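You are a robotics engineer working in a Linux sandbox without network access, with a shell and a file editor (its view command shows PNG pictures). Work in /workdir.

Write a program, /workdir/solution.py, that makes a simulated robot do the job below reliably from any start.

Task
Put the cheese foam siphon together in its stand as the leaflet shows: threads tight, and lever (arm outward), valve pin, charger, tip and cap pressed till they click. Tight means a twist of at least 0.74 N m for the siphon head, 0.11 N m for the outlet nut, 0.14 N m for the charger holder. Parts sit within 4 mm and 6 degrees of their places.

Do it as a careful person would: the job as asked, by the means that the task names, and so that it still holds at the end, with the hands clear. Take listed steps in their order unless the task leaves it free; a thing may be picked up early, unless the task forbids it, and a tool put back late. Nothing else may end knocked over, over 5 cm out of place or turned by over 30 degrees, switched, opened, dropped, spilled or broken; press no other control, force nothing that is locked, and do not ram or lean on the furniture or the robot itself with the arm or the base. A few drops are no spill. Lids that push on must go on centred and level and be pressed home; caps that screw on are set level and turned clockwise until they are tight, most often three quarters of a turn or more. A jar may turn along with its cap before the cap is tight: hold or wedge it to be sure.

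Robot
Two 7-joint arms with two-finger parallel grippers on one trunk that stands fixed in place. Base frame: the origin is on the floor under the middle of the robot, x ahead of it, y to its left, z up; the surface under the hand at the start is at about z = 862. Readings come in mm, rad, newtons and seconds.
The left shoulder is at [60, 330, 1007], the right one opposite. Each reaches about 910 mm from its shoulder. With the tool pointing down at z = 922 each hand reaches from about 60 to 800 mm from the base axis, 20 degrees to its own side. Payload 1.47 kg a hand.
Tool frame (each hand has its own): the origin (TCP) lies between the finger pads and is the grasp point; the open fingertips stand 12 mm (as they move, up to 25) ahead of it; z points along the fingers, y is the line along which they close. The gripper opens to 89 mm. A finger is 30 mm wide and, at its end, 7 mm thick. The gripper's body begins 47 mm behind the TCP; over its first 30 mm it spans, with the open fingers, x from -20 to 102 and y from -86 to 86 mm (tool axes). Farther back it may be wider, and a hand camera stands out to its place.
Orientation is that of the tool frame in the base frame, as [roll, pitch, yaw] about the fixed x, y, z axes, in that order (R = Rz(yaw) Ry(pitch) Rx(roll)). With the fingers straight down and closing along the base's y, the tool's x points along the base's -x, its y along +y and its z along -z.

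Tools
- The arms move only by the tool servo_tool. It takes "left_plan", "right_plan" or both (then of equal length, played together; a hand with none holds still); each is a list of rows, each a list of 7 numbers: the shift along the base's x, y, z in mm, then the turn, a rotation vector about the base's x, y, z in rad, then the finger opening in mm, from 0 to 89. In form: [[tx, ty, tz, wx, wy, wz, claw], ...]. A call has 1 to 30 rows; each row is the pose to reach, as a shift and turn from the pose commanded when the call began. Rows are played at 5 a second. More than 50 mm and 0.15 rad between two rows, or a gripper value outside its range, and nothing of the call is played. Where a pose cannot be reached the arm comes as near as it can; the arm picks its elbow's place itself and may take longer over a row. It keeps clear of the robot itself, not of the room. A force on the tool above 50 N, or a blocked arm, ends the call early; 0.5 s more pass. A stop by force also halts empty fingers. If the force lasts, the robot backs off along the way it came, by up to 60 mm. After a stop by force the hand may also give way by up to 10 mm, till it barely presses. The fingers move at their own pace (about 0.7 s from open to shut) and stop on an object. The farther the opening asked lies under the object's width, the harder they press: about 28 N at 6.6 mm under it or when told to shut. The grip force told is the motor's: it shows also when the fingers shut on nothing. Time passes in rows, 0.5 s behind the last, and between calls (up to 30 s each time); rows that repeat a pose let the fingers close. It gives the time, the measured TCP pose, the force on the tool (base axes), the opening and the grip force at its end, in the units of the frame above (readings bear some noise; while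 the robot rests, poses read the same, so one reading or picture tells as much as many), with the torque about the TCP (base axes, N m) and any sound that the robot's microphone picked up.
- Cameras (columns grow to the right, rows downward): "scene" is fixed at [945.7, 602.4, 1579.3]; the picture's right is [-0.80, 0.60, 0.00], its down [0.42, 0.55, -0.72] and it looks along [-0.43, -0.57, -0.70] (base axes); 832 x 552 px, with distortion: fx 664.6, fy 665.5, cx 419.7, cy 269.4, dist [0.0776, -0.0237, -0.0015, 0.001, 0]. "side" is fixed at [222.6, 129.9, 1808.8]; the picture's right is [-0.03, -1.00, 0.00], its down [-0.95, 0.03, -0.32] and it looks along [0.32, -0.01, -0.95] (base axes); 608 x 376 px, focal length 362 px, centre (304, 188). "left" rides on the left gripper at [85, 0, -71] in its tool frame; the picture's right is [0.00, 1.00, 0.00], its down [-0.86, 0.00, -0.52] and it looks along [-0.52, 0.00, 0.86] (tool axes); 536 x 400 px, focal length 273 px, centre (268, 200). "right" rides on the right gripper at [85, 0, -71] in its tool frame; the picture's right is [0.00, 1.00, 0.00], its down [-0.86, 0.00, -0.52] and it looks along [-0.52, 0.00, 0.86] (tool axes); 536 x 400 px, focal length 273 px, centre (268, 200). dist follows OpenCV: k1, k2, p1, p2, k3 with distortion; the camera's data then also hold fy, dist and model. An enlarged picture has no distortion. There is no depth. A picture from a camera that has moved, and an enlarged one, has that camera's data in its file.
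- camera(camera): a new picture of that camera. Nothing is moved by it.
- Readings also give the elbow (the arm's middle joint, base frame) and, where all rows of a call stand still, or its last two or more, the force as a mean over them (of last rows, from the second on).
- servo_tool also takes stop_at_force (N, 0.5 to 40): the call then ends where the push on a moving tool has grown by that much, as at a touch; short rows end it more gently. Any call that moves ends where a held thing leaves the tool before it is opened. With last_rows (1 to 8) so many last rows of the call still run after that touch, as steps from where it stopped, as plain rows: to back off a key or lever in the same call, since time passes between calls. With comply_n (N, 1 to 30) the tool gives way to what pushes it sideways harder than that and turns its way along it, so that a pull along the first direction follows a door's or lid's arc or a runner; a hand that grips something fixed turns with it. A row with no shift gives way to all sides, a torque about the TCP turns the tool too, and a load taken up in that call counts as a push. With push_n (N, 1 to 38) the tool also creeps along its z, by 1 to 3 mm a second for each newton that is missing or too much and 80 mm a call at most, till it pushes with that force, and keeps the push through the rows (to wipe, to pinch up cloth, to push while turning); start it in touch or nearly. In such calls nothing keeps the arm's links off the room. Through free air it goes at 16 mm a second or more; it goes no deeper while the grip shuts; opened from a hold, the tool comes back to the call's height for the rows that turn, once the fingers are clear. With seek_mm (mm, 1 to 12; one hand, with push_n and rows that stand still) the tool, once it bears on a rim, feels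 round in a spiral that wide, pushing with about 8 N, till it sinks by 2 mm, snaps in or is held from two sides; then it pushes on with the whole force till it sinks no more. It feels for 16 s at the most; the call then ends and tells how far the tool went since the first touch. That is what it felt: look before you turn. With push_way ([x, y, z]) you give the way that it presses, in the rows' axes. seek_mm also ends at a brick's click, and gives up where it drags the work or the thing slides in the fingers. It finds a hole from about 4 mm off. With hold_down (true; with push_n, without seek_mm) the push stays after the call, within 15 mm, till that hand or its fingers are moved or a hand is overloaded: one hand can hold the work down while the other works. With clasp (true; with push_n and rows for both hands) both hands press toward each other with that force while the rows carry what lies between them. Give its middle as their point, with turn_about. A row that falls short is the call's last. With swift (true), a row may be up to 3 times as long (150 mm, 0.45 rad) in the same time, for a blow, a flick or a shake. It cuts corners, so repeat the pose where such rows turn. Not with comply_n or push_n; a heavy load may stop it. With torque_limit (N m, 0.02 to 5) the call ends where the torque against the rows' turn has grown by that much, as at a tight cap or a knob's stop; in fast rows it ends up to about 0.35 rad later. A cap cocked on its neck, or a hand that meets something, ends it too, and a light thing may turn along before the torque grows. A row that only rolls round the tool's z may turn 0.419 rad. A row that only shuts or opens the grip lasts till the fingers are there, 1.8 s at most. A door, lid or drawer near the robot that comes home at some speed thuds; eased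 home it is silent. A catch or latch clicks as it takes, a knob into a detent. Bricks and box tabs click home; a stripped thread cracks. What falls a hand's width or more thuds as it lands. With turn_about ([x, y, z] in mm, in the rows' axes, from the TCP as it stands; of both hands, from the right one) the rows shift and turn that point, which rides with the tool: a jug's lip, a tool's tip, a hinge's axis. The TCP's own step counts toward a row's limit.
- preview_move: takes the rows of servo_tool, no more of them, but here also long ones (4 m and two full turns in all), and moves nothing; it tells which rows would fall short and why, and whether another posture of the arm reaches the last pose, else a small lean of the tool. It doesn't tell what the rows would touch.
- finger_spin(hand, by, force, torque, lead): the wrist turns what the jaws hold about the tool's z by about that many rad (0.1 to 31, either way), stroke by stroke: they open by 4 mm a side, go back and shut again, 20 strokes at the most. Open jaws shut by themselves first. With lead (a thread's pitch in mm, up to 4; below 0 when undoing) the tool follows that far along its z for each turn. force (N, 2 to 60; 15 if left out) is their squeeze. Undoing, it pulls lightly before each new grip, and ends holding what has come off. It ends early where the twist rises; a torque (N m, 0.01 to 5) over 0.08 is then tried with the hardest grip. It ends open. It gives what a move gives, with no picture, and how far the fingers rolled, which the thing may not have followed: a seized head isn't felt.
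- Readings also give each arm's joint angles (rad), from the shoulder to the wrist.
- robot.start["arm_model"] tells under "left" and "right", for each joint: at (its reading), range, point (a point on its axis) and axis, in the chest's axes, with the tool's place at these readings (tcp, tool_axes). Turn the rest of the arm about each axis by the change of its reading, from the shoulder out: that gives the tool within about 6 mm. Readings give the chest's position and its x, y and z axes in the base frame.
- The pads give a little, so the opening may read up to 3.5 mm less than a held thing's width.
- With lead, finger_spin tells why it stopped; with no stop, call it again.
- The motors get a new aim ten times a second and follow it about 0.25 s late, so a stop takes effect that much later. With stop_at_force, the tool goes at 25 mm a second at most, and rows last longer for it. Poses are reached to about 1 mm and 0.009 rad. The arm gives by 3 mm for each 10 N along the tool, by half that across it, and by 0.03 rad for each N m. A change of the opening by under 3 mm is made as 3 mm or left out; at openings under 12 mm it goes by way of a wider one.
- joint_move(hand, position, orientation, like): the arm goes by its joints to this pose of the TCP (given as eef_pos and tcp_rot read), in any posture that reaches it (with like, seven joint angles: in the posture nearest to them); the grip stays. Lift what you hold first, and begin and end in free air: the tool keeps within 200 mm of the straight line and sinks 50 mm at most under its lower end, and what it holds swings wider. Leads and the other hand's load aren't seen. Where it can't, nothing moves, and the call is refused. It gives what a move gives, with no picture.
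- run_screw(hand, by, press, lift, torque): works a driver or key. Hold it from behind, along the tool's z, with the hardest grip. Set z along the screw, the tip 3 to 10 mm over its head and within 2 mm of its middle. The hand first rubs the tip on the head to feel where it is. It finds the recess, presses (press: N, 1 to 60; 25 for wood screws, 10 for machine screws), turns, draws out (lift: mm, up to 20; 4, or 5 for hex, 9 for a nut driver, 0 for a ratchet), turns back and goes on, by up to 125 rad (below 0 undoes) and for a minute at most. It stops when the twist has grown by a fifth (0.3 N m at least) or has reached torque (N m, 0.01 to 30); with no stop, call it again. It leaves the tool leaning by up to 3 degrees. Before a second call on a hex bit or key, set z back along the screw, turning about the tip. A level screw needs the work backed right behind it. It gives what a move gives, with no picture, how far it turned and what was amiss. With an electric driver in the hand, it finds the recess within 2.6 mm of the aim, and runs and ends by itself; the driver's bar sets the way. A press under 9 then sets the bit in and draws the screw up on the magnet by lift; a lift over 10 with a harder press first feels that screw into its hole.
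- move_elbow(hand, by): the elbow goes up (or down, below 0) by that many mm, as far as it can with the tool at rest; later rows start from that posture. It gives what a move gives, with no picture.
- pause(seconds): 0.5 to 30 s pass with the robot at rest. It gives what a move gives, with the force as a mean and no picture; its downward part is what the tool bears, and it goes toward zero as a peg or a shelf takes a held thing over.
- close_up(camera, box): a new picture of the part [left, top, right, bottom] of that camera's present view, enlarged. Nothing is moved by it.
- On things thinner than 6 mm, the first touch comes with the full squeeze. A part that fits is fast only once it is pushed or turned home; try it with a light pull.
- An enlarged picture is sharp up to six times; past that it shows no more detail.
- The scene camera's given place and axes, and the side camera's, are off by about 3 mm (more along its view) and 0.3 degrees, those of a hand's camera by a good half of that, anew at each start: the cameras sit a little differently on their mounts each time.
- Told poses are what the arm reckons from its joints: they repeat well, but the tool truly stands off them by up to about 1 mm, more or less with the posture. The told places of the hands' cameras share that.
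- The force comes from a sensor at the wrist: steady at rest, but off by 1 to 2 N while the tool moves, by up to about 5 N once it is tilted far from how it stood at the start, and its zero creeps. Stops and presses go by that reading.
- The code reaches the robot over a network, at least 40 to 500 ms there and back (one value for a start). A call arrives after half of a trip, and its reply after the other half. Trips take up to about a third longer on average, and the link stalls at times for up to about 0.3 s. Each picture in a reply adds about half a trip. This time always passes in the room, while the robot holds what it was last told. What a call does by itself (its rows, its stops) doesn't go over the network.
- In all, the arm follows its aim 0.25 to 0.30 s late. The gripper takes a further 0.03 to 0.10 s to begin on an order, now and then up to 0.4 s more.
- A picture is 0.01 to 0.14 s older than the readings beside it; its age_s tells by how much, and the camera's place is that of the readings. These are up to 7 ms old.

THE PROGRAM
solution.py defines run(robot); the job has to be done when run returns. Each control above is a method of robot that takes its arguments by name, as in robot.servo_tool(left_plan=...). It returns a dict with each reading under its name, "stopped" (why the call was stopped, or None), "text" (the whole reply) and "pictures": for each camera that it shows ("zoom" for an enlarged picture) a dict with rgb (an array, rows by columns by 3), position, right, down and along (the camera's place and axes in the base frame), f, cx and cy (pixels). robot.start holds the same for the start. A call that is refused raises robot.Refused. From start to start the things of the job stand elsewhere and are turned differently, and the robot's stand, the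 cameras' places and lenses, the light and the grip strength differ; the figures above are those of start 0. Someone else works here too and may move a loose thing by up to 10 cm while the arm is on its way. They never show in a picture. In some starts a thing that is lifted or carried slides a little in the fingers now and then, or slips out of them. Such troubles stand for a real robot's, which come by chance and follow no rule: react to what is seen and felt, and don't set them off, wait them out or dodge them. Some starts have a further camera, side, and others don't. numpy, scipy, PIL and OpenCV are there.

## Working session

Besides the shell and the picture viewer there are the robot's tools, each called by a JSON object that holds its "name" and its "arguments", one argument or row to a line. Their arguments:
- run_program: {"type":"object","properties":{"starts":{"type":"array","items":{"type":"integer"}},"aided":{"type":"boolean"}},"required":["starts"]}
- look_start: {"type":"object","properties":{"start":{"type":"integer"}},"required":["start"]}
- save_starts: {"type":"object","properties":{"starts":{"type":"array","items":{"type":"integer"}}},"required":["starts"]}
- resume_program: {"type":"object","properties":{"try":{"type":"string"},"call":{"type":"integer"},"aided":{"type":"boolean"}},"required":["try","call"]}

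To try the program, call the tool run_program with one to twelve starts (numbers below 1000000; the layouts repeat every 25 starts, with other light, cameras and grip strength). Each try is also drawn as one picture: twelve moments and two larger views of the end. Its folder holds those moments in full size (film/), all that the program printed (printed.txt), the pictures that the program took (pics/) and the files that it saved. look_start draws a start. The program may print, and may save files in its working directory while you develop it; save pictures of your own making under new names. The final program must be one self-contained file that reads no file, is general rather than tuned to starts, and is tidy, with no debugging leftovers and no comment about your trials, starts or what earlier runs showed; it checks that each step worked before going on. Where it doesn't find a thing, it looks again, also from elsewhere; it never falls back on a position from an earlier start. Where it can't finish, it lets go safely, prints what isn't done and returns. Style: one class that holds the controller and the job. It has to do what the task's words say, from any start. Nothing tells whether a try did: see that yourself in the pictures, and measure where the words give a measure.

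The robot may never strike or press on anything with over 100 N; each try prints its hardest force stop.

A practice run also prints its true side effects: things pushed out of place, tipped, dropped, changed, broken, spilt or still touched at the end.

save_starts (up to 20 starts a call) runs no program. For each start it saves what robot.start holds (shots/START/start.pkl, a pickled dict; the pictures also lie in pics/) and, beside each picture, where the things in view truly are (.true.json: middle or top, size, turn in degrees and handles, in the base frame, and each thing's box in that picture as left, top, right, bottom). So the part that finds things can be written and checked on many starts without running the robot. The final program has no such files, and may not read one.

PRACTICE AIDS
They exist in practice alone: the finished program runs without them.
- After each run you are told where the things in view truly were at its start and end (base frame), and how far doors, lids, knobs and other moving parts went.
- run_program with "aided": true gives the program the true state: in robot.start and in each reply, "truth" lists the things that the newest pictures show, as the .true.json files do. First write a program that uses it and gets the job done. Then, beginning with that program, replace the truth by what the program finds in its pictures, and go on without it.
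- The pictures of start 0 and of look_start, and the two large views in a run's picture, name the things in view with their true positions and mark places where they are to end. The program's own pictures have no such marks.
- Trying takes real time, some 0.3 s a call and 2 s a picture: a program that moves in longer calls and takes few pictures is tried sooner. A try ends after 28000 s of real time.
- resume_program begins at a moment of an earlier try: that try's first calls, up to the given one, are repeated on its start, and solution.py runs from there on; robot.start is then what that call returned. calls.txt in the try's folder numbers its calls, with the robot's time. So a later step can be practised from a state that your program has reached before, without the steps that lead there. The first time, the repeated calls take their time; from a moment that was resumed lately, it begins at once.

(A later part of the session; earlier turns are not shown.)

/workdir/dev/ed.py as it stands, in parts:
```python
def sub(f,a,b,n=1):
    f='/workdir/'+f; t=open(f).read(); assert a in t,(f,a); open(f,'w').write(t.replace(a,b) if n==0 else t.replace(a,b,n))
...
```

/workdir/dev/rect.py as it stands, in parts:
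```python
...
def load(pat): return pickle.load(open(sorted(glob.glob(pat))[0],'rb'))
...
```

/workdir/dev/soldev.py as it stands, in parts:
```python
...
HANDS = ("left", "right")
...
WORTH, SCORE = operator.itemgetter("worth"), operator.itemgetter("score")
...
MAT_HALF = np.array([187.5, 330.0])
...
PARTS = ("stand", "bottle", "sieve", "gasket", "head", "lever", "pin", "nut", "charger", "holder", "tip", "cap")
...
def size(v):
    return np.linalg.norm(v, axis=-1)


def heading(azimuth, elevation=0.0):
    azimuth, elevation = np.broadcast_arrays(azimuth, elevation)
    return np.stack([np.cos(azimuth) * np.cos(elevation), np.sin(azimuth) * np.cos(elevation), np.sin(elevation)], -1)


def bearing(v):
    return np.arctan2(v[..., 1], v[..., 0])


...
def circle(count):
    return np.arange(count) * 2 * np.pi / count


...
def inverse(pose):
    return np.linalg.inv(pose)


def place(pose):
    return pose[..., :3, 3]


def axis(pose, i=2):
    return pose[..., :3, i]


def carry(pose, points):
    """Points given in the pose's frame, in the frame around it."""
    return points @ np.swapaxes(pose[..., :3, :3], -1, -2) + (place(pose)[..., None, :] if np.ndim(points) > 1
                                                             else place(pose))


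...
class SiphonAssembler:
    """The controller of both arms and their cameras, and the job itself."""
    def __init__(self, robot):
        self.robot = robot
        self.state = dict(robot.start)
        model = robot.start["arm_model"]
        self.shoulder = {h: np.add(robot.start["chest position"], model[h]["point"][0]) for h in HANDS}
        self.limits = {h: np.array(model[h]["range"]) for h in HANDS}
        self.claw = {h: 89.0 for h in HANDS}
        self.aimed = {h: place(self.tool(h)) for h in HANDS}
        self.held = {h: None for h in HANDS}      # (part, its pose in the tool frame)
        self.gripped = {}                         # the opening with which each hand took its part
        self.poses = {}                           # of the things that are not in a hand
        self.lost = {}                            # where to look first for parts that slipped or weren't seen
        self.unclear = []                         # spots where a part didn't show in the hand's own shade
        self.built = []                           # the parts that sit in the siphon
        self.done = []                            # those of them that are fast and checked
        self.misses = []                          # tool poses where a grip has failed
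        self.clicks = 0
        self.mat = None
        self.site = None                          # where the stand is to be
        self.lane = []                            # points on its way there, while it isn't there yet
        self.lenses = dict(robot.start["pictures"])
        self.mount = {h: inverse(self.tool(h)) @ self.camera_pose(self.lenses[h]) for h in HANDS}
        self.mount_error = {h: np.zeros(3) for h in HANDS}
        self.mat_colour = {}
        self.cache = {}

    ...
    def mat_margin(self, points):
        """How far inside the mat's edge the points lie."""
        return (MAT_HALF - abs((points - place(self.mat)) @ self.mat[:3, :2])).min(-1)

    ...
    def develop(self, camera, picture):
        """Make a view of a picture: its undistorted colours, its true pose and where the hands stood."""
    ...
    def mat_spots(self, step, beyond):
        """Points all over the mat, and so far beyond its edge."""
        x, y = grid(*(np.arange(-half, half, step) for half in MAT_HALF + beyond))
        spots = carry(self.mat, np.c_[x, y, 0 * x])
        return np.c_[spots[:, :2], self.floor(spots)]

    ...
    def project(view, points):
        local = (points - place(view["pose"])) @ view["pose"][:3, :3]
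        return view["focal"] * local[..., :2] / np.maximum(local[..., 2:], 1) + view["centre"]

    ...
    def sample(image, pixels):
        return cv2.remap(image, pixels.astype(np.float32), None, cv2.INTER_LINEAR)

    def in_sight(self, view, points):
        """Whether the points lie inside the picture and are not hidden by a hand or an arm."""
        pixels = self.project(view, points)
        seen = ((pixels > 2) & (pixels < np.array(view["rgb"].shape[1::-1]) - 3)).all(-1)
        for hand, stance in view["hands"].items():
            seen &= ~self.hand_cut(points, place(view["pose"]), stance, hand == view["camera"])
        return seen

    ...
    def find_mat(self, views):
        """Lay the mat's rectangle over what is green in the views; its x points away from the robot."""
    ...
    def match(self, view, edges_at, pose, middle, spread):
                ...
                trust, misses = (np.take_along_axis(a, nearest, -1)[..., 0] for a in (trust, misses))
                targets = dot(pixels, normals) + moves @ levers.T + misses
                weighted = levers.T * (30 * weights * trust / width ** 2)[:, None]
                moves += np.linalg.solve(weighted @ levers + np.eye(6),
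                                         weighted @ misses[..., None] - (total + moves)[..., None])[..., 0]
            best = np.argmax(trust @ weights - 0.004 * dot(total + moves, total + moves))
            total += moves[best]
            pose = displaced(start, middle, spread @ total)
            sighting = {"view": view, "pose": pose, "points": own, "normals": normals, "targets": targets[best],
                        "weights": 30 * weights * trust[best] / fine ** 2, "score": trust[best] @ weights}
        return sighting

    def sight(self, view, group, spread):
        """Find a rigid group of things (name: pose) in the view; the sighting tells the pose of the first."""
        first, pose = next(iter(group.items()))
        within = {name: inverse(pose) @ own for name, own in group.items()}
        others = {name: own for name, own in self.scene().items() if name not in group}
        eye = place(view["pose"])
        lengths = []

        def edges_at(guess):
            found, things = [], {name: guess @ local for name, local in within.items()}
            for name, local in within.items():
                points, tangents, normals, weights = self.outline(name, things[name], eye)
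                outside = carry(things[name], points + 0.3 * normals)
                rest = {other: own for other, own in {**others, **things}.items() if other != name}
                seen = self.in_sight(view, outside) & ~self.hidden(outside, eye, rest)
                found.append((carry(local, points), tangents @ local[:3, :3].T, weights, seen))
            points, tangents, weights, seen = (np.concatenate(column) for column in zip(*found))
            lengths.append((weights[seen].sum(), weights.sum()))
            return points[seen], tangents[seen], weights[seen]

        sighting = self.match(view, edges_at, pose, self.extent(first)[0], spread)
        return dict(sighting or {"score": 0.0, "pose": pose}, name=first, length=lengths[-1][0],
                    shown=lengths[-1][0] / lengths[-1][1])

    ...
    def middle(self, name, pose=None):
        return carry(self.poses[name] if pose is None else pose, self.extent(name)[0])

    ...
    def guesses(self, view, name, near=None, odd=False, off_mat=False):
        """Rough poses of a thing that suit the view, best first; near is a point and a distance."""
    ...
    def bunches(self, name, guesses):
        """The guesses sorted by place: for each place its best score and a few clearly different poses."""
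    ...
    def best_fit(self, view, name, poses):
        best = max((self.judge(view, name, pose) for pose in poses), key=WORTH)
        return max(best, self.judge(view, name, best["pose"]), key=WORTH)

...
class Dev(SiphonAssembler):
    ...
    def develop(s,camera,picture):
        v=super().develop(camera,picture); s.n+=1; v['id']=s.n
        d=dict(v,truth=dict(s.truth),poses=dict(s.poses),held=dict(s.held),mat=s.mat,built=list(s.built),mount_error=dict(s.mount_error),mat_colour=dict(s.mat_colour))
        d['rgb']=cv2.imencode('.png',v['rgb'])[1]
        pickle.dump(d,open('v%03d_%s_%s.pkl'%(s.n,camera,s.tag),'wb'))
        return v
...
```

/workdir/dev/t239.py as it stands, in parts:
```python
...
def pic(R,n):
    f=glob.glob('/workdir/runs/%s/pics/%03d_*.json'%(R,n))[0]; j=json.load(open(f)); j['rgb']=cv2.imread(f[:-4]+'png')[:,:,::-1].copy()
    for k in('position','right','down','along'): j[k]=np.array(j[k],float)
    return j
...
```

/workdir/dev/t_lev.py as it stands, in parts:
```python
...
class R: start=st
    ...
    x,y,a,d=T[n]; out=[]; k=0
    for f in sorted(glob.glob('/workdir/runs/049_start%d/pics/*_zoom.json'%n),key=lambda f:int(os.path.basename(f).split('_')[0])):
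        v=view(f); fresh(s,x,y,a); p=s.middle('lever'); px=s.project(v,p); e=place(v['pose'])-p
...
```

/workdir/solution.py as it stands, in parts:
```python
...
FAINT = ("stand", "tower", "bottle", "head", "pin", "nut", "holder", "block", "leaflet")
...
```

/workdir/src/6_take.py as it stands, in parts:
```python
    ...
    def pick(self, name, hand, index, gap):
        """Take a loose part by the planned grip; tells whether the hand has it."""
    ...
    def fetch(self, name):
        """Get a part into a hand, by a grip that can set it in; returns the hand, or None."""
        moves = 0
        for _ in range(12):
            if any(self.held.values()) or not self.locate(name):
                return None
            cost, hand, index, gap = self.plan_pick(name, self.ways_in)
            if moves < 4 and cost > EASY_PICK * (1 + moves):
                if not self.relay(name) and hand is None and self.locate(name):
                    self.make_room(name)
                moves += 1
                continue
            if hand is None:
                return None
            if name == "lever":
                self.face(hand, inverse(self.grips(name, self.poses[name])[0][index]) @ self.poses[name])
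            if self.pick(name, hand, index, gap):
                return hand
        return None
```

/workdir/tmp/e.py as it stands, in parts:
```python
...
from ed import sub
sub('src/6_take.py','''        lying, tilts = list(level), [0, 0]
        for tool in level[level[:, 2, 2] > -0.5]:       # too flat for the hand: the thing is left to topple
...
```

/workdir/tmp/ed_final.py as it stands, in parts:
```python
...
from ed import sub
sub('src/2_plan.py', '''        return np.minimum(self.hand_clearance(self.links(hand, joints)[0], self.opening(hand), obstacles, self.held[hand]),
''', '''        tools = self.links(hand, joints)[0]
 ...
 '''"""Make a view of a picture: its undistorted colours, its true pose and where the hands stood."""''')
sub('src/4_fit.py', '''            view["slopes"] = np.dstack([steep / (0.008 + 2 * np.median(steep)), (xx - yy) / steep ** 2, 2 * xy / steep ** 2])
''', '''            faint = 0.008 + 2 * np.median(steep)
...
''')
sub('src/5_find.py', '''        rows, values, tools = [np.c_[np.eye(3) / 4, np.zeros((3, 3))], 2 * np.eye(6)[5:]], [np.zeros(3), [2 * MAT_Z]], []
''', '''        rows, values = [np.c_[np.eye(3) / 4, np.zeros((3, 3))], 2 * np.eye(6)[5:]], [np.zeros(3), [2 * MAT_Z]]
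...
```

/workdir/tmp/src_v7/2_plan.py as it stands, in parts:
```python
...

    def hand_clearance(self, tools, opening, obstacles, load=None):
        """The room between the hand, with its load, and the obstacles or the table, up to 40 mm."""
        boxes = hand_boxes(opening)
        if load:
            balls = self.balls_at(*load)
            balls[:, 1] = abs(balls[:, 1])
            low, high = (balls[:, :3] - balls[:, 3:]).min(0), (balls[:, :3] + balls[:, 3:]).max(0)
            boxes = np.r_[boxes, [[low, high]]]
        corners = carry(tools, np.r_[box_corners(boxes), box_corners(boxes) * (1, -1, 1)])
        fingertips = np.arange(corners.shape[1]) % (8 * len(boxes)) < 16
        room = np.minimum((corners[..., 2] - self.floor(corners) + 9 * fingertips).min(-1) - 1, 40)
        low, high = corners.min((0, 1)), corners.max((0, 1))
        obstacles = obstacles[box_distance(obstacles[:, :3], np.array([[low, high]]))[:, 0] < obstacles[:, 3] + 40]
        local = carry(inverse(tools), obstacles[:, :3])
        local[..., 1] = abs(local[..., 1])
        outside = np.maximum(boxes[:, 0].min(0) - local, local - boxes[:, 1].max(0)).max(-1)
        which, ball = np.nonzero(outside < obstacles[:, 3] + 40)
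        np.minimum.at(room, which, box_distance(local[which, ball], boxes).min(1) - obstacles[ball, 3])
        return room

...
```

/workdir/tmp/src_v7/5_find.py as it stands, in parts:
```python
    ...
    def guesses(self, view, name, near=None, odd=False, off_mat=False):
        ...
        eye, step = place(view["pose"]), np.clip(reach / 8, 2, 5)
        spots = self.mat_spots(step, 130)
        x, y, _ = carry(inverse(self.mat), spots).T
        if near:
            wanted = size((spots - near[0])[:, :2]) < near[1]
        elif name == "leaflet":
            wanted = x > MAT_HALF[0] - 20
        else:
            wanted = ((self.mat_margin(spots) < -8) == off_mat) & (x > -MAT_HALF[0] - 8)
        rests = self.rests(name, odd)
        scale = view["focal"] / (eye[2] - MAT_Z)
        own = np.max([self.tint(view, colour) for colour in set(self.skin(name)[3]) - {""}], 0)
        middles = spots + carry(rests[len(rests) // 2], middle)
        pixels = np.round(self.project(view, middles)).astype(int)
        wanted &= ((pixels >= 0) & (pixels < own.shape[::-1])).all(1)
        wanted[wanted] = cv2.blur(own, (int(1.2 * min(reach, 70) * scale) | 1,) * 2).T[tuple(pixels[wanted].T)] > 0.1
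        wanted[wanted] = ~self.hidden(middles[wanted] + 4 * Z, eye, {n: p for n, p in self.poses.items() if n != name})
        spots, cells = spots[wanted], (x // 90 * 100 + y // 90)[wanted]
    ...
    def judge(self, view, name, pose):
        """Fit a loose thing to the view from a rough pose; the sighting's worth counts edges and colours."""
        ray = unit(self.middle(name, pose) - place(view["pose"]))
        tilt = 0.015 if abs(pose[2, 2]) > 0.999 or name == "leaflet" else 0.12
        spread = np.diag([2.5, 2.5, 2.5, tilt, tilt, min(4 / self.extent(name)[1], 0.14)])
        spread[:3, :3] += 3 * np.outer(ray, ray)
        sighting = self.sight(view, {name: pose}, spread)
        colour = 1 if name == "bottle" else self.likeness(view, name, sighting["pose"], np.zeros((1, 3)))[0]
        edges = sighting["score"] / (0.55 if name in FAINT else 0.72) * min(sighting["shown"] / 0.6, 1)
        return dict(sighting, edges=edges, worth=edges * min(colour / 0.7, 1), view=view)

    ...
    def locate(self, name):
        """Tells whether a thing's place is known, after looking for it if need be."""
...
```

```bash
cd /workdir; cat > dev/t_263.py <<'E'
import sys,glob,json,os,pickle; sys.path.insert(0,'/workdir/dev')
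from t_lev import *
P='/workdir/runs/057_start263/pics/'
s=SiphonAssembler(R())
def pic(n):
    j=json.load(open(P+n+'.json')); j['rgb']=np.array(Image.open(P+n+'.png').convert('RGB')); return j
def dev(cam,p):
    v=s.develop('scene',p); v['camera']=cam; v['hands']={}; return v
print(s.find_mat([dev(c,pic('000_'+c)) for c in ('scene','left','right')]), place(s.mat), np.degrees(bearing(axis(s.mat,0))))
def scan(cam,ns):
    t=[pic('%03d_zoom'%n) for n in ns]
    v=dev(cam,dict(t[0],rgb=np.vstack([np.hstack([t[0]['rgb'],t[1]['rgb']]),np.hstack([t[2]['rgb'],t[3]['rgb']])])))
    spots=s.mat_spots(6,-15); s.mat_colour[cam]=np.median(s.sample(v['rgb'],s.project(v,spots[s.in_sight(v,spots)])[None])[0],0).astype(np.float32)
    return v
vs=[scan('left',(12,13,14,15)),scan('right',(18,19,20,22))]
for v in vs:
    for sc,ps in s.bunches('holder',s.guesses(v,'holder'))[:6]:
        m=s.middle('holder',ps[0]); print(v['camera'],round(sc,2),m.round(),carry(inverse(s.mat),m).round())
        if size(m[:2]-(289,-132))<25:
            f=s.best_fit(dev('right',pic('030_zoom')),'holder',ps[:5]); m=s.middle('holder',f['pose'])
            print('  fit',f['worth'],f['edges'],m.round(),carry(inverse(s.mat),m).round(),axis(f['pose']).round(2))
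cv2.imwrite('/workdir/tmp/scan263.jpg',vs[1]['rgb'][:,:,::-1])
# how near the front edge do true parts lie?
out=[]
for n in range(25):
    st=pickle.load(open('/workdir/shots/%d/start.pkl'%n,'rb'))
    class Q: start=st
    q=SiphonAssembler(Q()); q.find_mat([q.develop(c,q.lenses[c]) for c in ('scene',*HANDS)])
    for t in json.load(open('/workdir/shots/%d/pics/000_scene.true.json'%n))['things']:
        if 'mat' in t['name'] or 'leaflet' in t['name'] or 'centre' not in t: continue
        c=np.array(t['centre']); l=carry(inverse(q.mat),c)
        out.append((round(l[0]+MAT_HALF[0]),round(float(q.mat_margin(c))),n,t['name']))
print(sorted(out)[:12]); print(sorted(out,key=lambda o:o[1])[:12])
E
python dev/t_263.py
```

```text
True [480.  44. 862.] 0.0
left 0.23 [618.  69. 876.] [138.  25.  14.]
left 0.23 [588. 284. 876.] [108. 240.  14.]
left 0.21 [448. 359. 876.] [-32. 315.  14.]
left 0.2 [598. 259. 876.] [118. 215.  14.]
left 0.17 [428. 344. 876.] [-52. 300.  14.]
left 0.16 [292.  44. 876.] [-188.    0.   14.]
right 0.44 [ 292. -136.  876.] [-188. -180.   14.]
  fit 0.9912185336184465 0.9912185336184465 [ 289. -142.  869.] [-191. -186.    7.] [ 0. -1.  0.]
right 0.41 [ 292. -111.  876.] [-188. -155.   14.]
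  fit 0.8812138495028385 0.8812138495028385 [ 289. -111.  869.] [-191. -155.    7.] [-0.06  0.99 -0.11]
right 0.39 [292.  74. 876.] [-188.   30.   14.]
right 0.39 [288. 159. 864.] [-192.  115.    2.]
right 0.38 [ 588. -281.  876.] [ 108. -325.   14.]
right 0.36 [ 292. -181.  876.] [-188. -225.   14.]
[(7, 7, 20, 'outlet nut'), (24, 24, 13, 'gas charger'), (26, 26, 5, 'neck sieve'), (30, 30, 19, 'outlet nut'), (32, 32, 22, 'head gasket'), (34, 34, 10, 'tip cap'), (34, 34, 16, 'siphon head'), (35, 35, 14, 'foam tip'), (36, 36, 2, 'tip cap'), (36, 36, 11, 'neck sieve'), (36, 36, 21, 'brass valve pin'), (38, 38, 9, 'brass valve pin')]
[(443, -68, 6, 'gas charger'), (400, -24, 18, 'siphon lever'), (94, -2, 16, 'outlet nut'), (220, 0, 1, 'charger holder'), (369, 6, 12, 'siphon lever'), (7, 7, 20, 'outlet nut'), (290, 8, 13, 'charger holder'), (366, 8, 16, 'gas charger'), (120, 11, 3, 'siphon lever'), (363, 12, 14, 'charger holder'), (360, 16, 13, 'tip cap'), (166, 18, 0, 'siphon bottle')]
```

View /workdir/tmp/scan263.jpg

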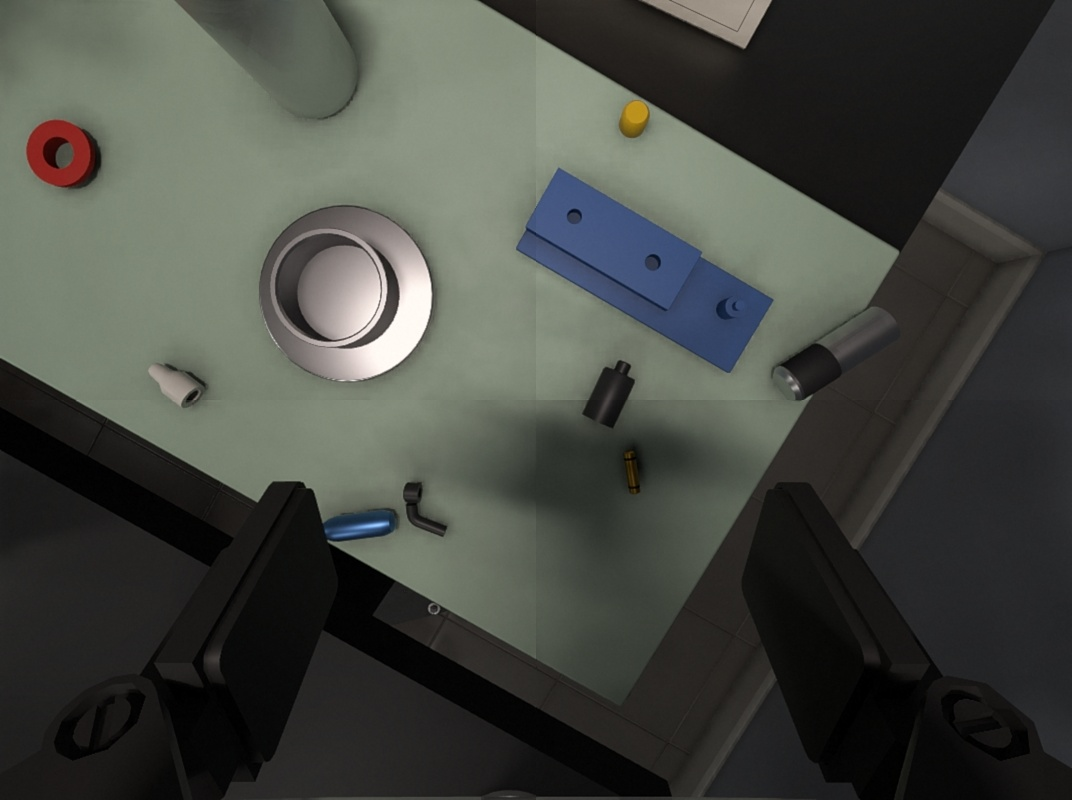

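```bash
cd /workdir; python - <<'E'
import sys; sys.path.insert(0,'dev')
from ed import sub
sub('src/4_fit.py','''            sighting = {"view": view, "pose": pose, "points": own, "normals": normals, "targets": targets[best],
                        "weights": 30 * weights * trust[best] / fine ** 2, "score": trust[best] @ weights}
''','''            facing = weights * (heading(circle(16))[:, :2] @ normals.T) ** 2
            sighting = {"view": view, "pose": pose, "points": own, "normals": normals, "targets": targets[best],
                        "weights": 30 * weights * trust[best] / fine ** 2, "score": trust[best] @ weights,
                        "weakest": (facing @ trust[best] / facing.sum(1)).min()}
''')
sub('src/4_fit.py','''sighting or {"score": 0.0, "pose": pose}''','''sighting or {"score": 0.0, "weakest": 0.0, "pose": pose}''')
E
cat src/*.py > dev/sol.py; cat dev/sol.py dev/hook.py > dev/soldev.py
cat > dev/t_edge.py <<'E'
import sys,glob,json,os,pickle; sys.path.insert(0,'/workdir/dev')
from t_lev import *
import soldev
def run(r):
    P='/workdir/runs/%s/pics/'%r
    s=SiphonAssembler(R())
    def pic(n):
        j=json.load(open(P+n+'.json')); j['rgb']=np.array(Image.open(P+n+'.png').convert('RGB')); return j
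    def dev(cam,p):
        v=s.develop('scene',p); v['camera']=cam; v['hands']={}
        if cam in HANDS: v['hands']={cam:(v['pose']@inverse(s.mount[cam]),89,None)}
        return v
    s.find_mat([dev(c,pic('000_'+c)) for c in ('scene','left','right')])
    ns=sorted((os.path.basename(f)[:-5] for f in glob.glob(P+'*_zoom.json')),key=lambda n:int(n.split('_')[0]))
    js=[json.load(open(P+n+'.json')) for n in ns]
    tiles=[i for i,j in enumerate(js) if j['f']<560]
    # the second and third scans are the left and right surveys
    cols={}
    for cam,k in (('left',4),('right',8)):
        t=[pic(ns[i]) for i in tiles[k+(len(tiles)>12 and js[tiles[4]]['position']!=js[tiles[5]]['position']):][:4]]
        v=dev(cam,dict(t[0],rgb=np.vstack([np.hstack([t[0]['rgb'],t[1]['rgb']]),np.hstack([t[2]['rgb'],t[3]['rgb']])])))
        spots=s.mat_spots(6,-15); s.mat_colour[cam]=np.median(s.sample(v['rgb'],s.project(v,spots[s.in_sight(v,spots)])[None])[0],0).astype(np.float32)
    k=0
    for n,j in zip(ns,js):
        if j['f']<560: continue
        p=np.array(j['position']); d=np.array(j['along'])+np.array(j['right'])*(268-j['cx'])/j['f']+np.array(j['down'])*(200-j['cy'])/j['f']
        q=p+d*(870-p[2])/d[2]
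        if not -90<s.mat_margin(q)<22 or size(q-p)>520 or k>14: continue
        if p[2]>1060 and int(n.split('_')[0])>70 and '263' not in r: continue
        k+=1
        v=dev('left' if q[1]>place(s.mat)[1] else 'right',pic(n)); best=[]
        for name in PARTS[1:]:
            b=s.bunches(name,s.guesses(v,name,(q,20)))
            if b and b[0][0]>0.15: best.append(s.best_fit(v,name,b[0][1][:3]))
        for f in sorted(best,key=WORTH,reverse=True)[:2]:
            if f['worth']>0.6:
                m=s.middle(f['name'],f['pose'])
                print(r,n[:-5],f['name'],'worth %.2f score %.2f weakest %.2f ratio %.2f'%(f['worth'],f['score'],f['weakest'],f['weakest']/f['score']),m.round(),'margin %.0f dist %.0f'%(s.mat_margin(m),size(q-p)),flush=True)
for r in sys.argv[1:]:
    try: run(r)
    except Exception as e: print(r,'err',repr(e))
E
L=$(ls runs | awk -F'_start' '$2>=200 && ($2%25==1||$2%25==6||$2%25==18||$2%25==16||$2%25==12||$2%25==20||$2%25==13||$2%25==3||$2%25==14){print $0}' | awk -F'_start' '!s[$2]++'); echo $L
A=$(echo $L | tr ' ' '\n' | awk 'NR%2==0'); B=$(echo $L | tr ' ' '\n' | awk 'NR%2==1')
(OMP_NUM_THREADS=1 timeout 550 python dev/t_edge.py $A > tmp/eA.txt 2>&1 &  OMP_NUM_THREADS=1 timeout 550 python dev/t_edge.py $B > tmp/eB.txt 2>&1; wait); cat tmp/eA.txt tmp/eB.txt | sed 's/_start/ /' | cut -c5- | head -150
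```

```text
029_start201 029_start203 029_start206 035_start212 035_start213 035_start214 036_start216 036_start218 036_start220 036_start231 039_start226 039_start228 040_start237 041_start238 041_start239 041_start241 041_start243 041_start245 049_start251 049_start253 056_start256 056_start262 057_start263 057_start264 057_start266 057_start268 057_start270
203 err FileNotFoundError(2, 'No such file or directory')
212 err FileNotFoundError(2, 'No such file or directory')
214 err FileNotFoundError(2, 'No such file or directory')
218 err FileNotFoundError(2, 'No such file or directory')
231 err FileNotFoundError(2, 'No such file or directory')
228 047 lever worth 1.05 score 0.77 weakest 0.71 ratio 0.93 [ 244. -205.  862.] margin 13 dist 410
228 050 nut worth 0.83 score 0.46 weakest 0.33 ratio 0.71 [ 274. -299.  863.] margin -32 dist 418
228 064 tip worth 0.62 score 0.45 weakest 0.02 ratio 0.05 [ 655. -178.  859.] margin -13 dist 284
228 368 lever worth 0.86 score 0.68 weakest 0.62 ratio 0.91 [ 244. -207.  866.] margin 12 dist 153
238 029 holder worth 1.31 score 0.72 weakest 0.70 ratio 0.97 [ 587. -286.  872.] margin 8 dist 415
238 029 nut worth 0.64 score 0.35 weakest 0.11 ratio 0.32 [ 571. -287.  875.] margin 7 dist 415
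238 035 cap worth 0.98 score 0.71 weakest 0.67 ratio 0.94 [657. -92. 861.] margin 15 dist 406
238 045 cap worth 1.00 score 0.72 weakest 0.70 ratio 0.97 [660. -98. 866.] margin 12 dist 500
238 052 cap worth 0.98 score 0.71 weakest 0.70 ratio 0.98 [660. -98. 866.] margin 12 dist 503
238 055 holder worth 1.32 score 0.72 weakest 0.69 ratio 0.95 [ 587. -286.  872.] margin 8 dist 406
238 057 charger worth 0.91 score 0.78 weakest 0.65 ratio 0.82 [319. -62. 870.] margin 22 dist 425
238 540 holder worth 1.11 score 0.61 weakest 0.51 ratio 0.83 [ 585. -286.  872.] margin 8 dist 163
241 035 charger worth 0.92 score 0.66 weakest 0.64 ratio 0.96 [ 810. -282.  872.] margin 9 dist 425
241 039 nut worth 1.29 score 0.71 weakest 0.65 ratio 0.92 [ 540. -339.  872.] margin -5 dist 419
241 551 nut worth 1.21 score 0.66 weakest 0.63 ratio 0.95 [ 539. -340.  872.] margin -6 dist 163
241 638 charger worth 1.09 score 0.78 weakest 0.69 ratio 0.87 [ 811. -283.  871.] margin 8 dist 174
245 049 lever worth 0.93 score 0.72 weakest 0.67 ratio 0.94 [ 285. -174.  869.] margin 20 dist 405
245 052 holder worth 0.63 score 0.40 weakest 0.19 ratio 0.49 [685. 351. 862.] margin -14 dist 440
245 053 nut worth 0.68 score 0.38 weakest 0.03 ratio 0.07 [841. -40. 861.] margin -44 dist 435
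245 061 holder worth 0.65 score 0.36 weakest 0.33 ratio 0.92 [ 275. -216.  863.] margin -16 dist 415
253 039 lever worth 1.09 score 0.78 weakest 0.72 ratio 0.92 [ 246. -203.  865.] margin 16 dist 406
253 322 lever worth 0.83 score 0.65 weakest 0.61 ratio 0.94 [ 246. -204.  867.] margin 16 dist 154
262 044 lever worth 0.82 score 0.59 weakest 0.55 ratio 0.92 [ 673. -198.  864.] margin 4 dist 422
262 331 lever worth 0.89 score 0.64 weakest 0.62 ratio 0.96 [ 672. -194.  867.] margin 7 dist 156
264 034 holder worth 1.07 score 0.59 weakest 0.45 ratio 0.77 [ 480. -301.  872.] margin 14 dist 419
264 034 tip worth 0.63 score 0.45 weakest 0.24 ratio 0.53 [ 469. -308.  871.] margin 17 dist 419
264 052 nut worth 0.71 score 0.39 weakest 0.00 ratio 0.00 [873.   1. 862.] margin -41 dist 445
264 614 holder worth 1.17 score 0.67 weakest 0.63 ratio 0.94 [ 478. -302.  872.] margin 15 dist 183
268 052 nut worth 0.61 score 0.34 weakest 0.10 ratio 0.31 [732.  17. 865.] margin -13 dist 452
268 063 holder worth 0.70 score 0.39 weakest 0.28 ratio 0.72 [ 331. -171.  863.] margin -14 dist 424
268 068 holder worth 0.84 score 0.46 weakest 0.02 ratio 0.05 [733. 135. 869.] margin -13 dist 314
268 068 tip worth 0.69 score 0.50 weakest 0.11 ratio 0.22 [760. 112. 860.] margin -40 dist 314
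268 070 holder worth 0.97 score 0.53 weakest 0.03 ratio 0.06 [735.  97. 862.] margin -16 dist 320
268 412 holder worth 0.92 score 0.51 weakest 0.02 ratio 0.05 [736.  10. 872.] margin -17 dist 168
268 412 lever worth 0.74 score 0.53 weakest 0.41 ratio 0.77 [746.   4. 859.] margin -26 dist 168
268 416 holder worth 0.82 score 0.60 weakest 0.06 ratio 0.10 [735. -22. 866.] margin -16 dist 164
268 416 lever worth 0.75 score 0.54 weakest 0.42 ratio 0.77 [745.   5. 859.] margin -25 dist 164
268 431 holder worth 0.85 score 0.54 weakest 0.03 ratio 0.05 [743.  -1. 859.] margin -24 dist 160
268 431 lever worth 0.71 score 0.51 weakest 0.45 ratio 0.88 [746.   5. 859.] margin -27 dist 160
201 err FileNotFoundError(2, 'No such file or directory')
206 err FileNotFoundError(2, 'No such file or directory')
213 err FileNotFoundError(2, 'No such file or directory')
216 err FileNotFoundError(2, 'No such file or directory')
220 err FileNotFoundError(2, 'No such file or directory')
226 030 holder worth 1.15 score 0.63 weakest 0.61 ratio 0.96 [ 308. -282.  878.] margin -0 dist 408
226 030 nut worth 0.87 score 0.48 weakest 0.33 ratio 0.69 [ 298. -276.  878.] margin -3 dist 408
226 577 holder worth 0.79 score 0.44 weakest 0.41 ratio 0.95 [ 307. -283.  878.] margin -1 dist 164
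237 042 lever worth 0.91 score 0.65 weakest 0.59 ratio 0.91 [ 673. -195.  866.] margin 10 dist 423
237 324 lever worth 0.99 score 0.72 weakest 0.67 ratio 0.94 [ 672. -197.  867.] margin 9 dist 156
237 324 nut worth 0.65 score 0.36 weakest 0.06 ratio 0.17 [ 681. -206.  863.] margin -3 dist 156
239 034 holder worth 1.19 score 0.65 weakest 0.60 ratio 0.91 [ 487. -299.  875.] margin 16 dist 420
239 049 tip worth 0.62 score 0.45 weakest 0.13 ratio 0.29 [ 611. -330.  859.] margin -93 dist 455
239 051 tip worth 0.71 score 0.51 weakest 0.21 ratio 0.42 [848. -24. 860.] margin -45 dist 437
239 055 nut worth 0.72 score 0.40 weakest 0.01 ratio 0.03 [884.  -3. 862.] margin -55 dist 448
243 045 lever worth 0.71 score 0.51 weakest 0.47 ratio 0.91 [742.   4. 858.] margin -23 dist 446
243 049 nut worth 0.61 score 0.33 weakest 0.09 ratio 0.27 [730.  14. 867.] margin -11 dist 443
243 050 lever worth 0.63 score 0.45 weakest 0.38 ratio 0.84 [742.   5. 858.] margin -23 dist 455
243 055 holder worth 0.78 score 0.43 weakest 0.03 ratio 0.07 [ 742. -181.  855.] margin -23 dist 415
243 400 holder worth 0.92 score 0.55 weakest 0.05 ratio 0.08 [739.  -8. 866.] margin -19 dist 164
243 400 lever worth 0.81 score 0.59 weakest 0.52 ratio 0.88 [747.   4. 858.] margin -27 dist 164
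251 033 holder worth 1.23 score 0.68 weakest 0.64 ratio 0.95 [ 306. -280.  877.] margin 12 dist 407
251 584 holder worth 0.87 score 0.48 weakest 0.43 ratio 0.91 [ 309. -283.  875.] margin 12 dist 164
256 062 charger worth 0.96 score 0.69 weakest 0.41 ratio 0.60 [ 644. -339.  854.] margin -71 dist 387
256 070 charger worth 1.01 score 0.73 weakest 0.68 ratio 0.93 [ 645. -339.  854.] margin -72 dist 233
256 070 bottle worth 0.78 score 0.43 weakest 0.12 ratio 0.27 [ 656. -344.  926.] margin -83 dist 233
256 536 charger worth 1.04 score 0.75 weakest 0.71 ratio 0.95 [ 644. -340.  857.] margin -72 dist 158
263 030 holder worth 0.93 score 0.51 weakest 0.04 ratio 0.07 [ 289. -135.  869.] margin -3 dist 422
263 030 nut worth 0.72 score 0.40 weakest 0.12 ratio 0.29 [ 285. -125.  865.] margin -8 dist 422
263 033 cap worth 0.99 score 0.71 weakest 0.69 ratio 0.97 [661. -89. 864.] margin 7 dist 410
263 558 nut worth 0.85 score 0.47 weakest 0.33 ratio 0.70 [ 274. -136.  863.] margin -19 dist 173
263 563 holder worth 0.77 score 0.43 weakest 0.03 ratio 0.08 [276. -95. 871.] margin -16 dist 183
263 565 holder worth 0.98 score 0.54 weakest 0.06 ratio 0.10 [276. -81. 873.] margin -16 dist 166
263 600 nut worth 0.91 score 0.50 weakest 0.40 ratio 0.81 [283.   4. 871.] margin -10 dist 254
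263 600 holder worth 0.80 score 0.44 weakest 0.01 ratio 0.03 [283.   4. 861.] margin -9 dist 254
266 035 charger worth 0.86 score 0.62 weakest 0.62 ratio 0.99 [ 810. -284.  872.] margin 10 dist 426
266 039 nut worth 1.21 score 0.66 weakest 0.60 ratio 0.91 [ 538. -341.  875.] margin -7 dist 421
266 043 nut worth 1.20 score 0.66 weakest 0.58 ratio 0.89 [ 538. -341.  875.] margin -7 dist 419
266 512 nut worth 0.72 score 0.40 weakest 0.39 ratio 0.99 [ 537. -338.  861.] margin -4 dist 166
266 598 charger worth 0.71 score 0.51 weakest 0.48 ratio 0.94 [ 812. -279.  872.] margin 8 dist 160
270 042 nut worth 0.68 score 0.59 weakest 0.13 ratio 0.22 [241. -51. 873.] margin 6 dist 431
270 043 nut worth 0.66 score 0.57 weakest 0.39 ratio 0.69 [239. -62. 876.] margin 12 dist 428
270 044 nut worth 0.61 score 0.51 weakest 0.31 ratio 0.60 [238. -62. 875.] margin 11 dist 429
270 053 holder worth 0.71 score 0.40 weakest 0.21 ratio 0.53 [686. 351. 863.] margin -15 dist 444
270 504 nut worth 0.79 score 0.47 weakest 0.43 ratio 0.91 [237. -59. 873.] margin 8 dist 165
```

```bash
cd /workdir; python - <<'E'
import sys; sys.path.insert(0,'dev')
from ed import sub
sub('src/5_find.py','''        edges = sighting["score"] / (0.55 if name in FAINT else 0.72) * min(sighting["shown"] / 0.6, 1)
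''','''        middle, score = self.middle(name, sighting["pose"]), sighting["score"]
        if name in PARTS and self.mat_margin(middle) < 25:      # the mat's edge can pass for a part's sides, not its ends
            score = min(score, 2 * sighting["weakest"]) * self.over_table(middle)
        edges = score / (0.55 if name in FAINT else 0.72) * min(sighting["shown"] / 0.6, 1)
''')
sub('src/5_find.py','''            wanted = ((self.mat_margin(spots) < -8) == off_mat) & (x > -MAT_HALF[0] - 8)
''','''            wanted = ((self.mat_margin(spots) < -8) == off_mat) & self.over_table(spots)
''')
sub('src/2_plan.py','''    def hand_clearance(self''','''    def over_table(self, points):
        """Whether the points lie behind the table's front edge, which runs just before the mat's."""
        return carry(inverse(self.mat), points)[..., 0] > -MAT_HALF[0] - 8

    def hand_clearance(self''')
sub('src/6_take.py','''            if self.pick(name, hand, index, gap):
                return hand
        return None
''','''            if self.pick(name, hand, index, gap):
                return hand
        self.locate(name)
        return None
''')
E
sed -i 's/        if name in PARTS and self.mat_margin(middle) < 25:      # the mat.s edge can pass for a part.s sides, not its ends/        if name in PARTS and self.mat_margin(middle) < 25:      # the mat'"'"'s edge can pass for sides, but has no ends/' src/5_find.py
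dev/mk; awk 'length>120' solution.py; diff tmp/final_v7.py solution.py; python dev/t_263.py 2>&1 | head -24; grep -n "\.judge(\|\.best_fit(\|\.sight(\|\.match(" src/*.py
```

```text
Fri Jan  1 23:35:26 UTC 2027
481a482,485
>     def over_table(self, points):
>         """Whether the points lie behind the table's front edge, which runs just before the mat's."""
>         return carry(inverse(self.mat), points)[..., 0] > -MAT_HALF[0] - 8
> 
953a958
>             facing = weights * (heading(circle(16))[:, :2] @ normals.T) ** 2
955c960,961
<                         "weights": 30 * weights * trust[best] / fine ** 2, "score": trust[best] @ weights}
---
>                         "weights": 30 * weights * trust[best] / fine ** 2, "score": trust[best] @ weights,
>                         "weakest": (facing @ trust[best] / facing.sum(1)).min()}
979c985
<         return dict(sighting or {"score": 0.0, "pose": pose}, name=first, length=lengths[-1][0],
---
>         return dict(sighting or {"score": 0.0, "weakest": 0.0, "pose": pose}, name=first, length=lengths[-1][0],
1073c1079
<             wanted = ((self.mat_margin(spots) < -8) == off_mat) & (x > -MAT_HALF[0] - 8)
---
>             wanted = ((self.mat_margin(spots) < -8) == off_mat) & self.over_table(spots)
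1125c1131,1134
<         edges = sighting["score"] / (0.55 if name in FAINT else 0.72) * min(sighting["shown"] / 0.6, 1)
---
>         middle, score = self.middle(name, sighting["pose"]), sighting["score"]
>         if name in PARTS and self.mat_margin(middle) < 25:      # the mat's edge can pass for sides, but has no ends
>             score = min(score, 2 * sighting["weakest"]) * self.over_table(middle)
>         edges = score / (0.55 if name in FAINT else 0.72) * min(sighting["shown"] / 0.6, 1)
1613a1623
>         self.locate(name)
True [480.  44. 862.] 0.0
left 0.23 [618.  69. 876.] [138.  25.  14.]
left 0.23 [588. 284. 876.] [108. 240.  14.]
left 0.21 [448. 359. 876.] [-32. 315.  14.]
left 0.2 [598. 259. 876.] [118. 215.  14.]
left 0.17 [428. 344. 876.] [-52. 300.  14.]
left 0.16 [292.  44. 876.] [-188.    0.   14.]
right 0.44 [ 292. -136.  876.] [-188. -180.   14.]
  fit 0.6037766756220475 0.6037766756220475 [ 289. -141.  868.] [-191. -185.    6.] [-0.02 -1.   -0.03]
right 0.41 [ 292. -111.  876.] [-188. -155.   14.]
  fit 0.8812138495028385 0.8812138495028385 [ 289. -111.  869.] [-191. -155.    7.] [-0.06  0.99 -0.11]
right 0.39 [292.  74. 876.] [-188.   30.   14.]
right 0.39 [288. 159. 864.] [-192.  115.    2.]
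right 0.38 [ 588. -281.  876.] [ 108. -325.   14.]
right 0.36 [ 292. -181.  876.] [-188. -225.   14.]
[(7, 7, 20, 'outlet nut'), (24, 24, 13, 'gas charger'), (26, 26, 5, 'neck sieve'), (30, 30, 19, 'outlet nut'), (32, 32, 22, 'head gasket'), (34, 34, 10, 'tip cap'), (34, 34, 16, 'siphon head'), (35, 35, 14, 'foam tip'), (36, 36, 2, 'tip cap'), (36, 36, 11, 'neck sieve'), (36, 36, 21, 'brass valve pin'), (38, 38, 9, 'brass valve pin')]
[(443, -68, 6, 'gas charger'), (400, -24, 18, 'siphon lever'), (94, -2, 16, 'outlet nut'), (220, 0, 1, 'charger holder'), (369, 6, 12, 'siphon lever'), (7, 7, 20, 'outlet nut'), (290, 8, 13, 'charger holder'), (366, 8, 16, 'gas charger'), (120, 11, 3, 'siphon lever'), (363, 12, 14, 'charger holder'), (360, 16, 13, 'tip cap'), (166, 18, 0, 'siphon bottle')]
src/4_fit.py:160:        sighting = self.match(view, edges_at, pose, self.extent(first)[0], spread)
src/5_find.py:131:        sighting = self.sight(view, {name: pose}, spread)
src/5_find.py:173:        best = max((self.judge(view, name, pose) for pose in poses), key=WORTH)
src/5_find.py:174:        return max(best, self.judge(view, name, best["pose"]), key=WORTH)
src/5_find.py:182:        turned = self.best_fit(sighting["view"], name,
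src/5_find.py:196:                best = max(best, self.best_fit(view, name, poses[:12 if where.get("odd") else 5]), key=WORTH)
src/5_find.py:202:        best = self.best_fit(view, name, [pose])
src/5_find.py:207:                best = max(best, self.best_fit(view, name, poses[:12]), key=WORTH)
src/7_set.py:35:        fits = [[self.sight(view, {name: spin @ pose for name, pose in group.items()}, spread) for view in views]
src/7_set.py:52:            pairs = [[self.sight(view, group, np.diag([0.6] * 3 + [0] * 3) + share * priors[first][1])
src/7_set.py:141:        scores = [np.mean([self.sight(view, {name: start}, spreads[0])["score"] for view in views]) for start in starts]
src/7_set.py:236:                       key=lambda guess: sum(self.sight(view, {name: guess}, spread)["score"] for view in views))
src/8_fasten.py:49:        sighting = self.sight(view, group, np.diag([2, 2, 0.1, 0.002, 0.002, 0.06]))
```

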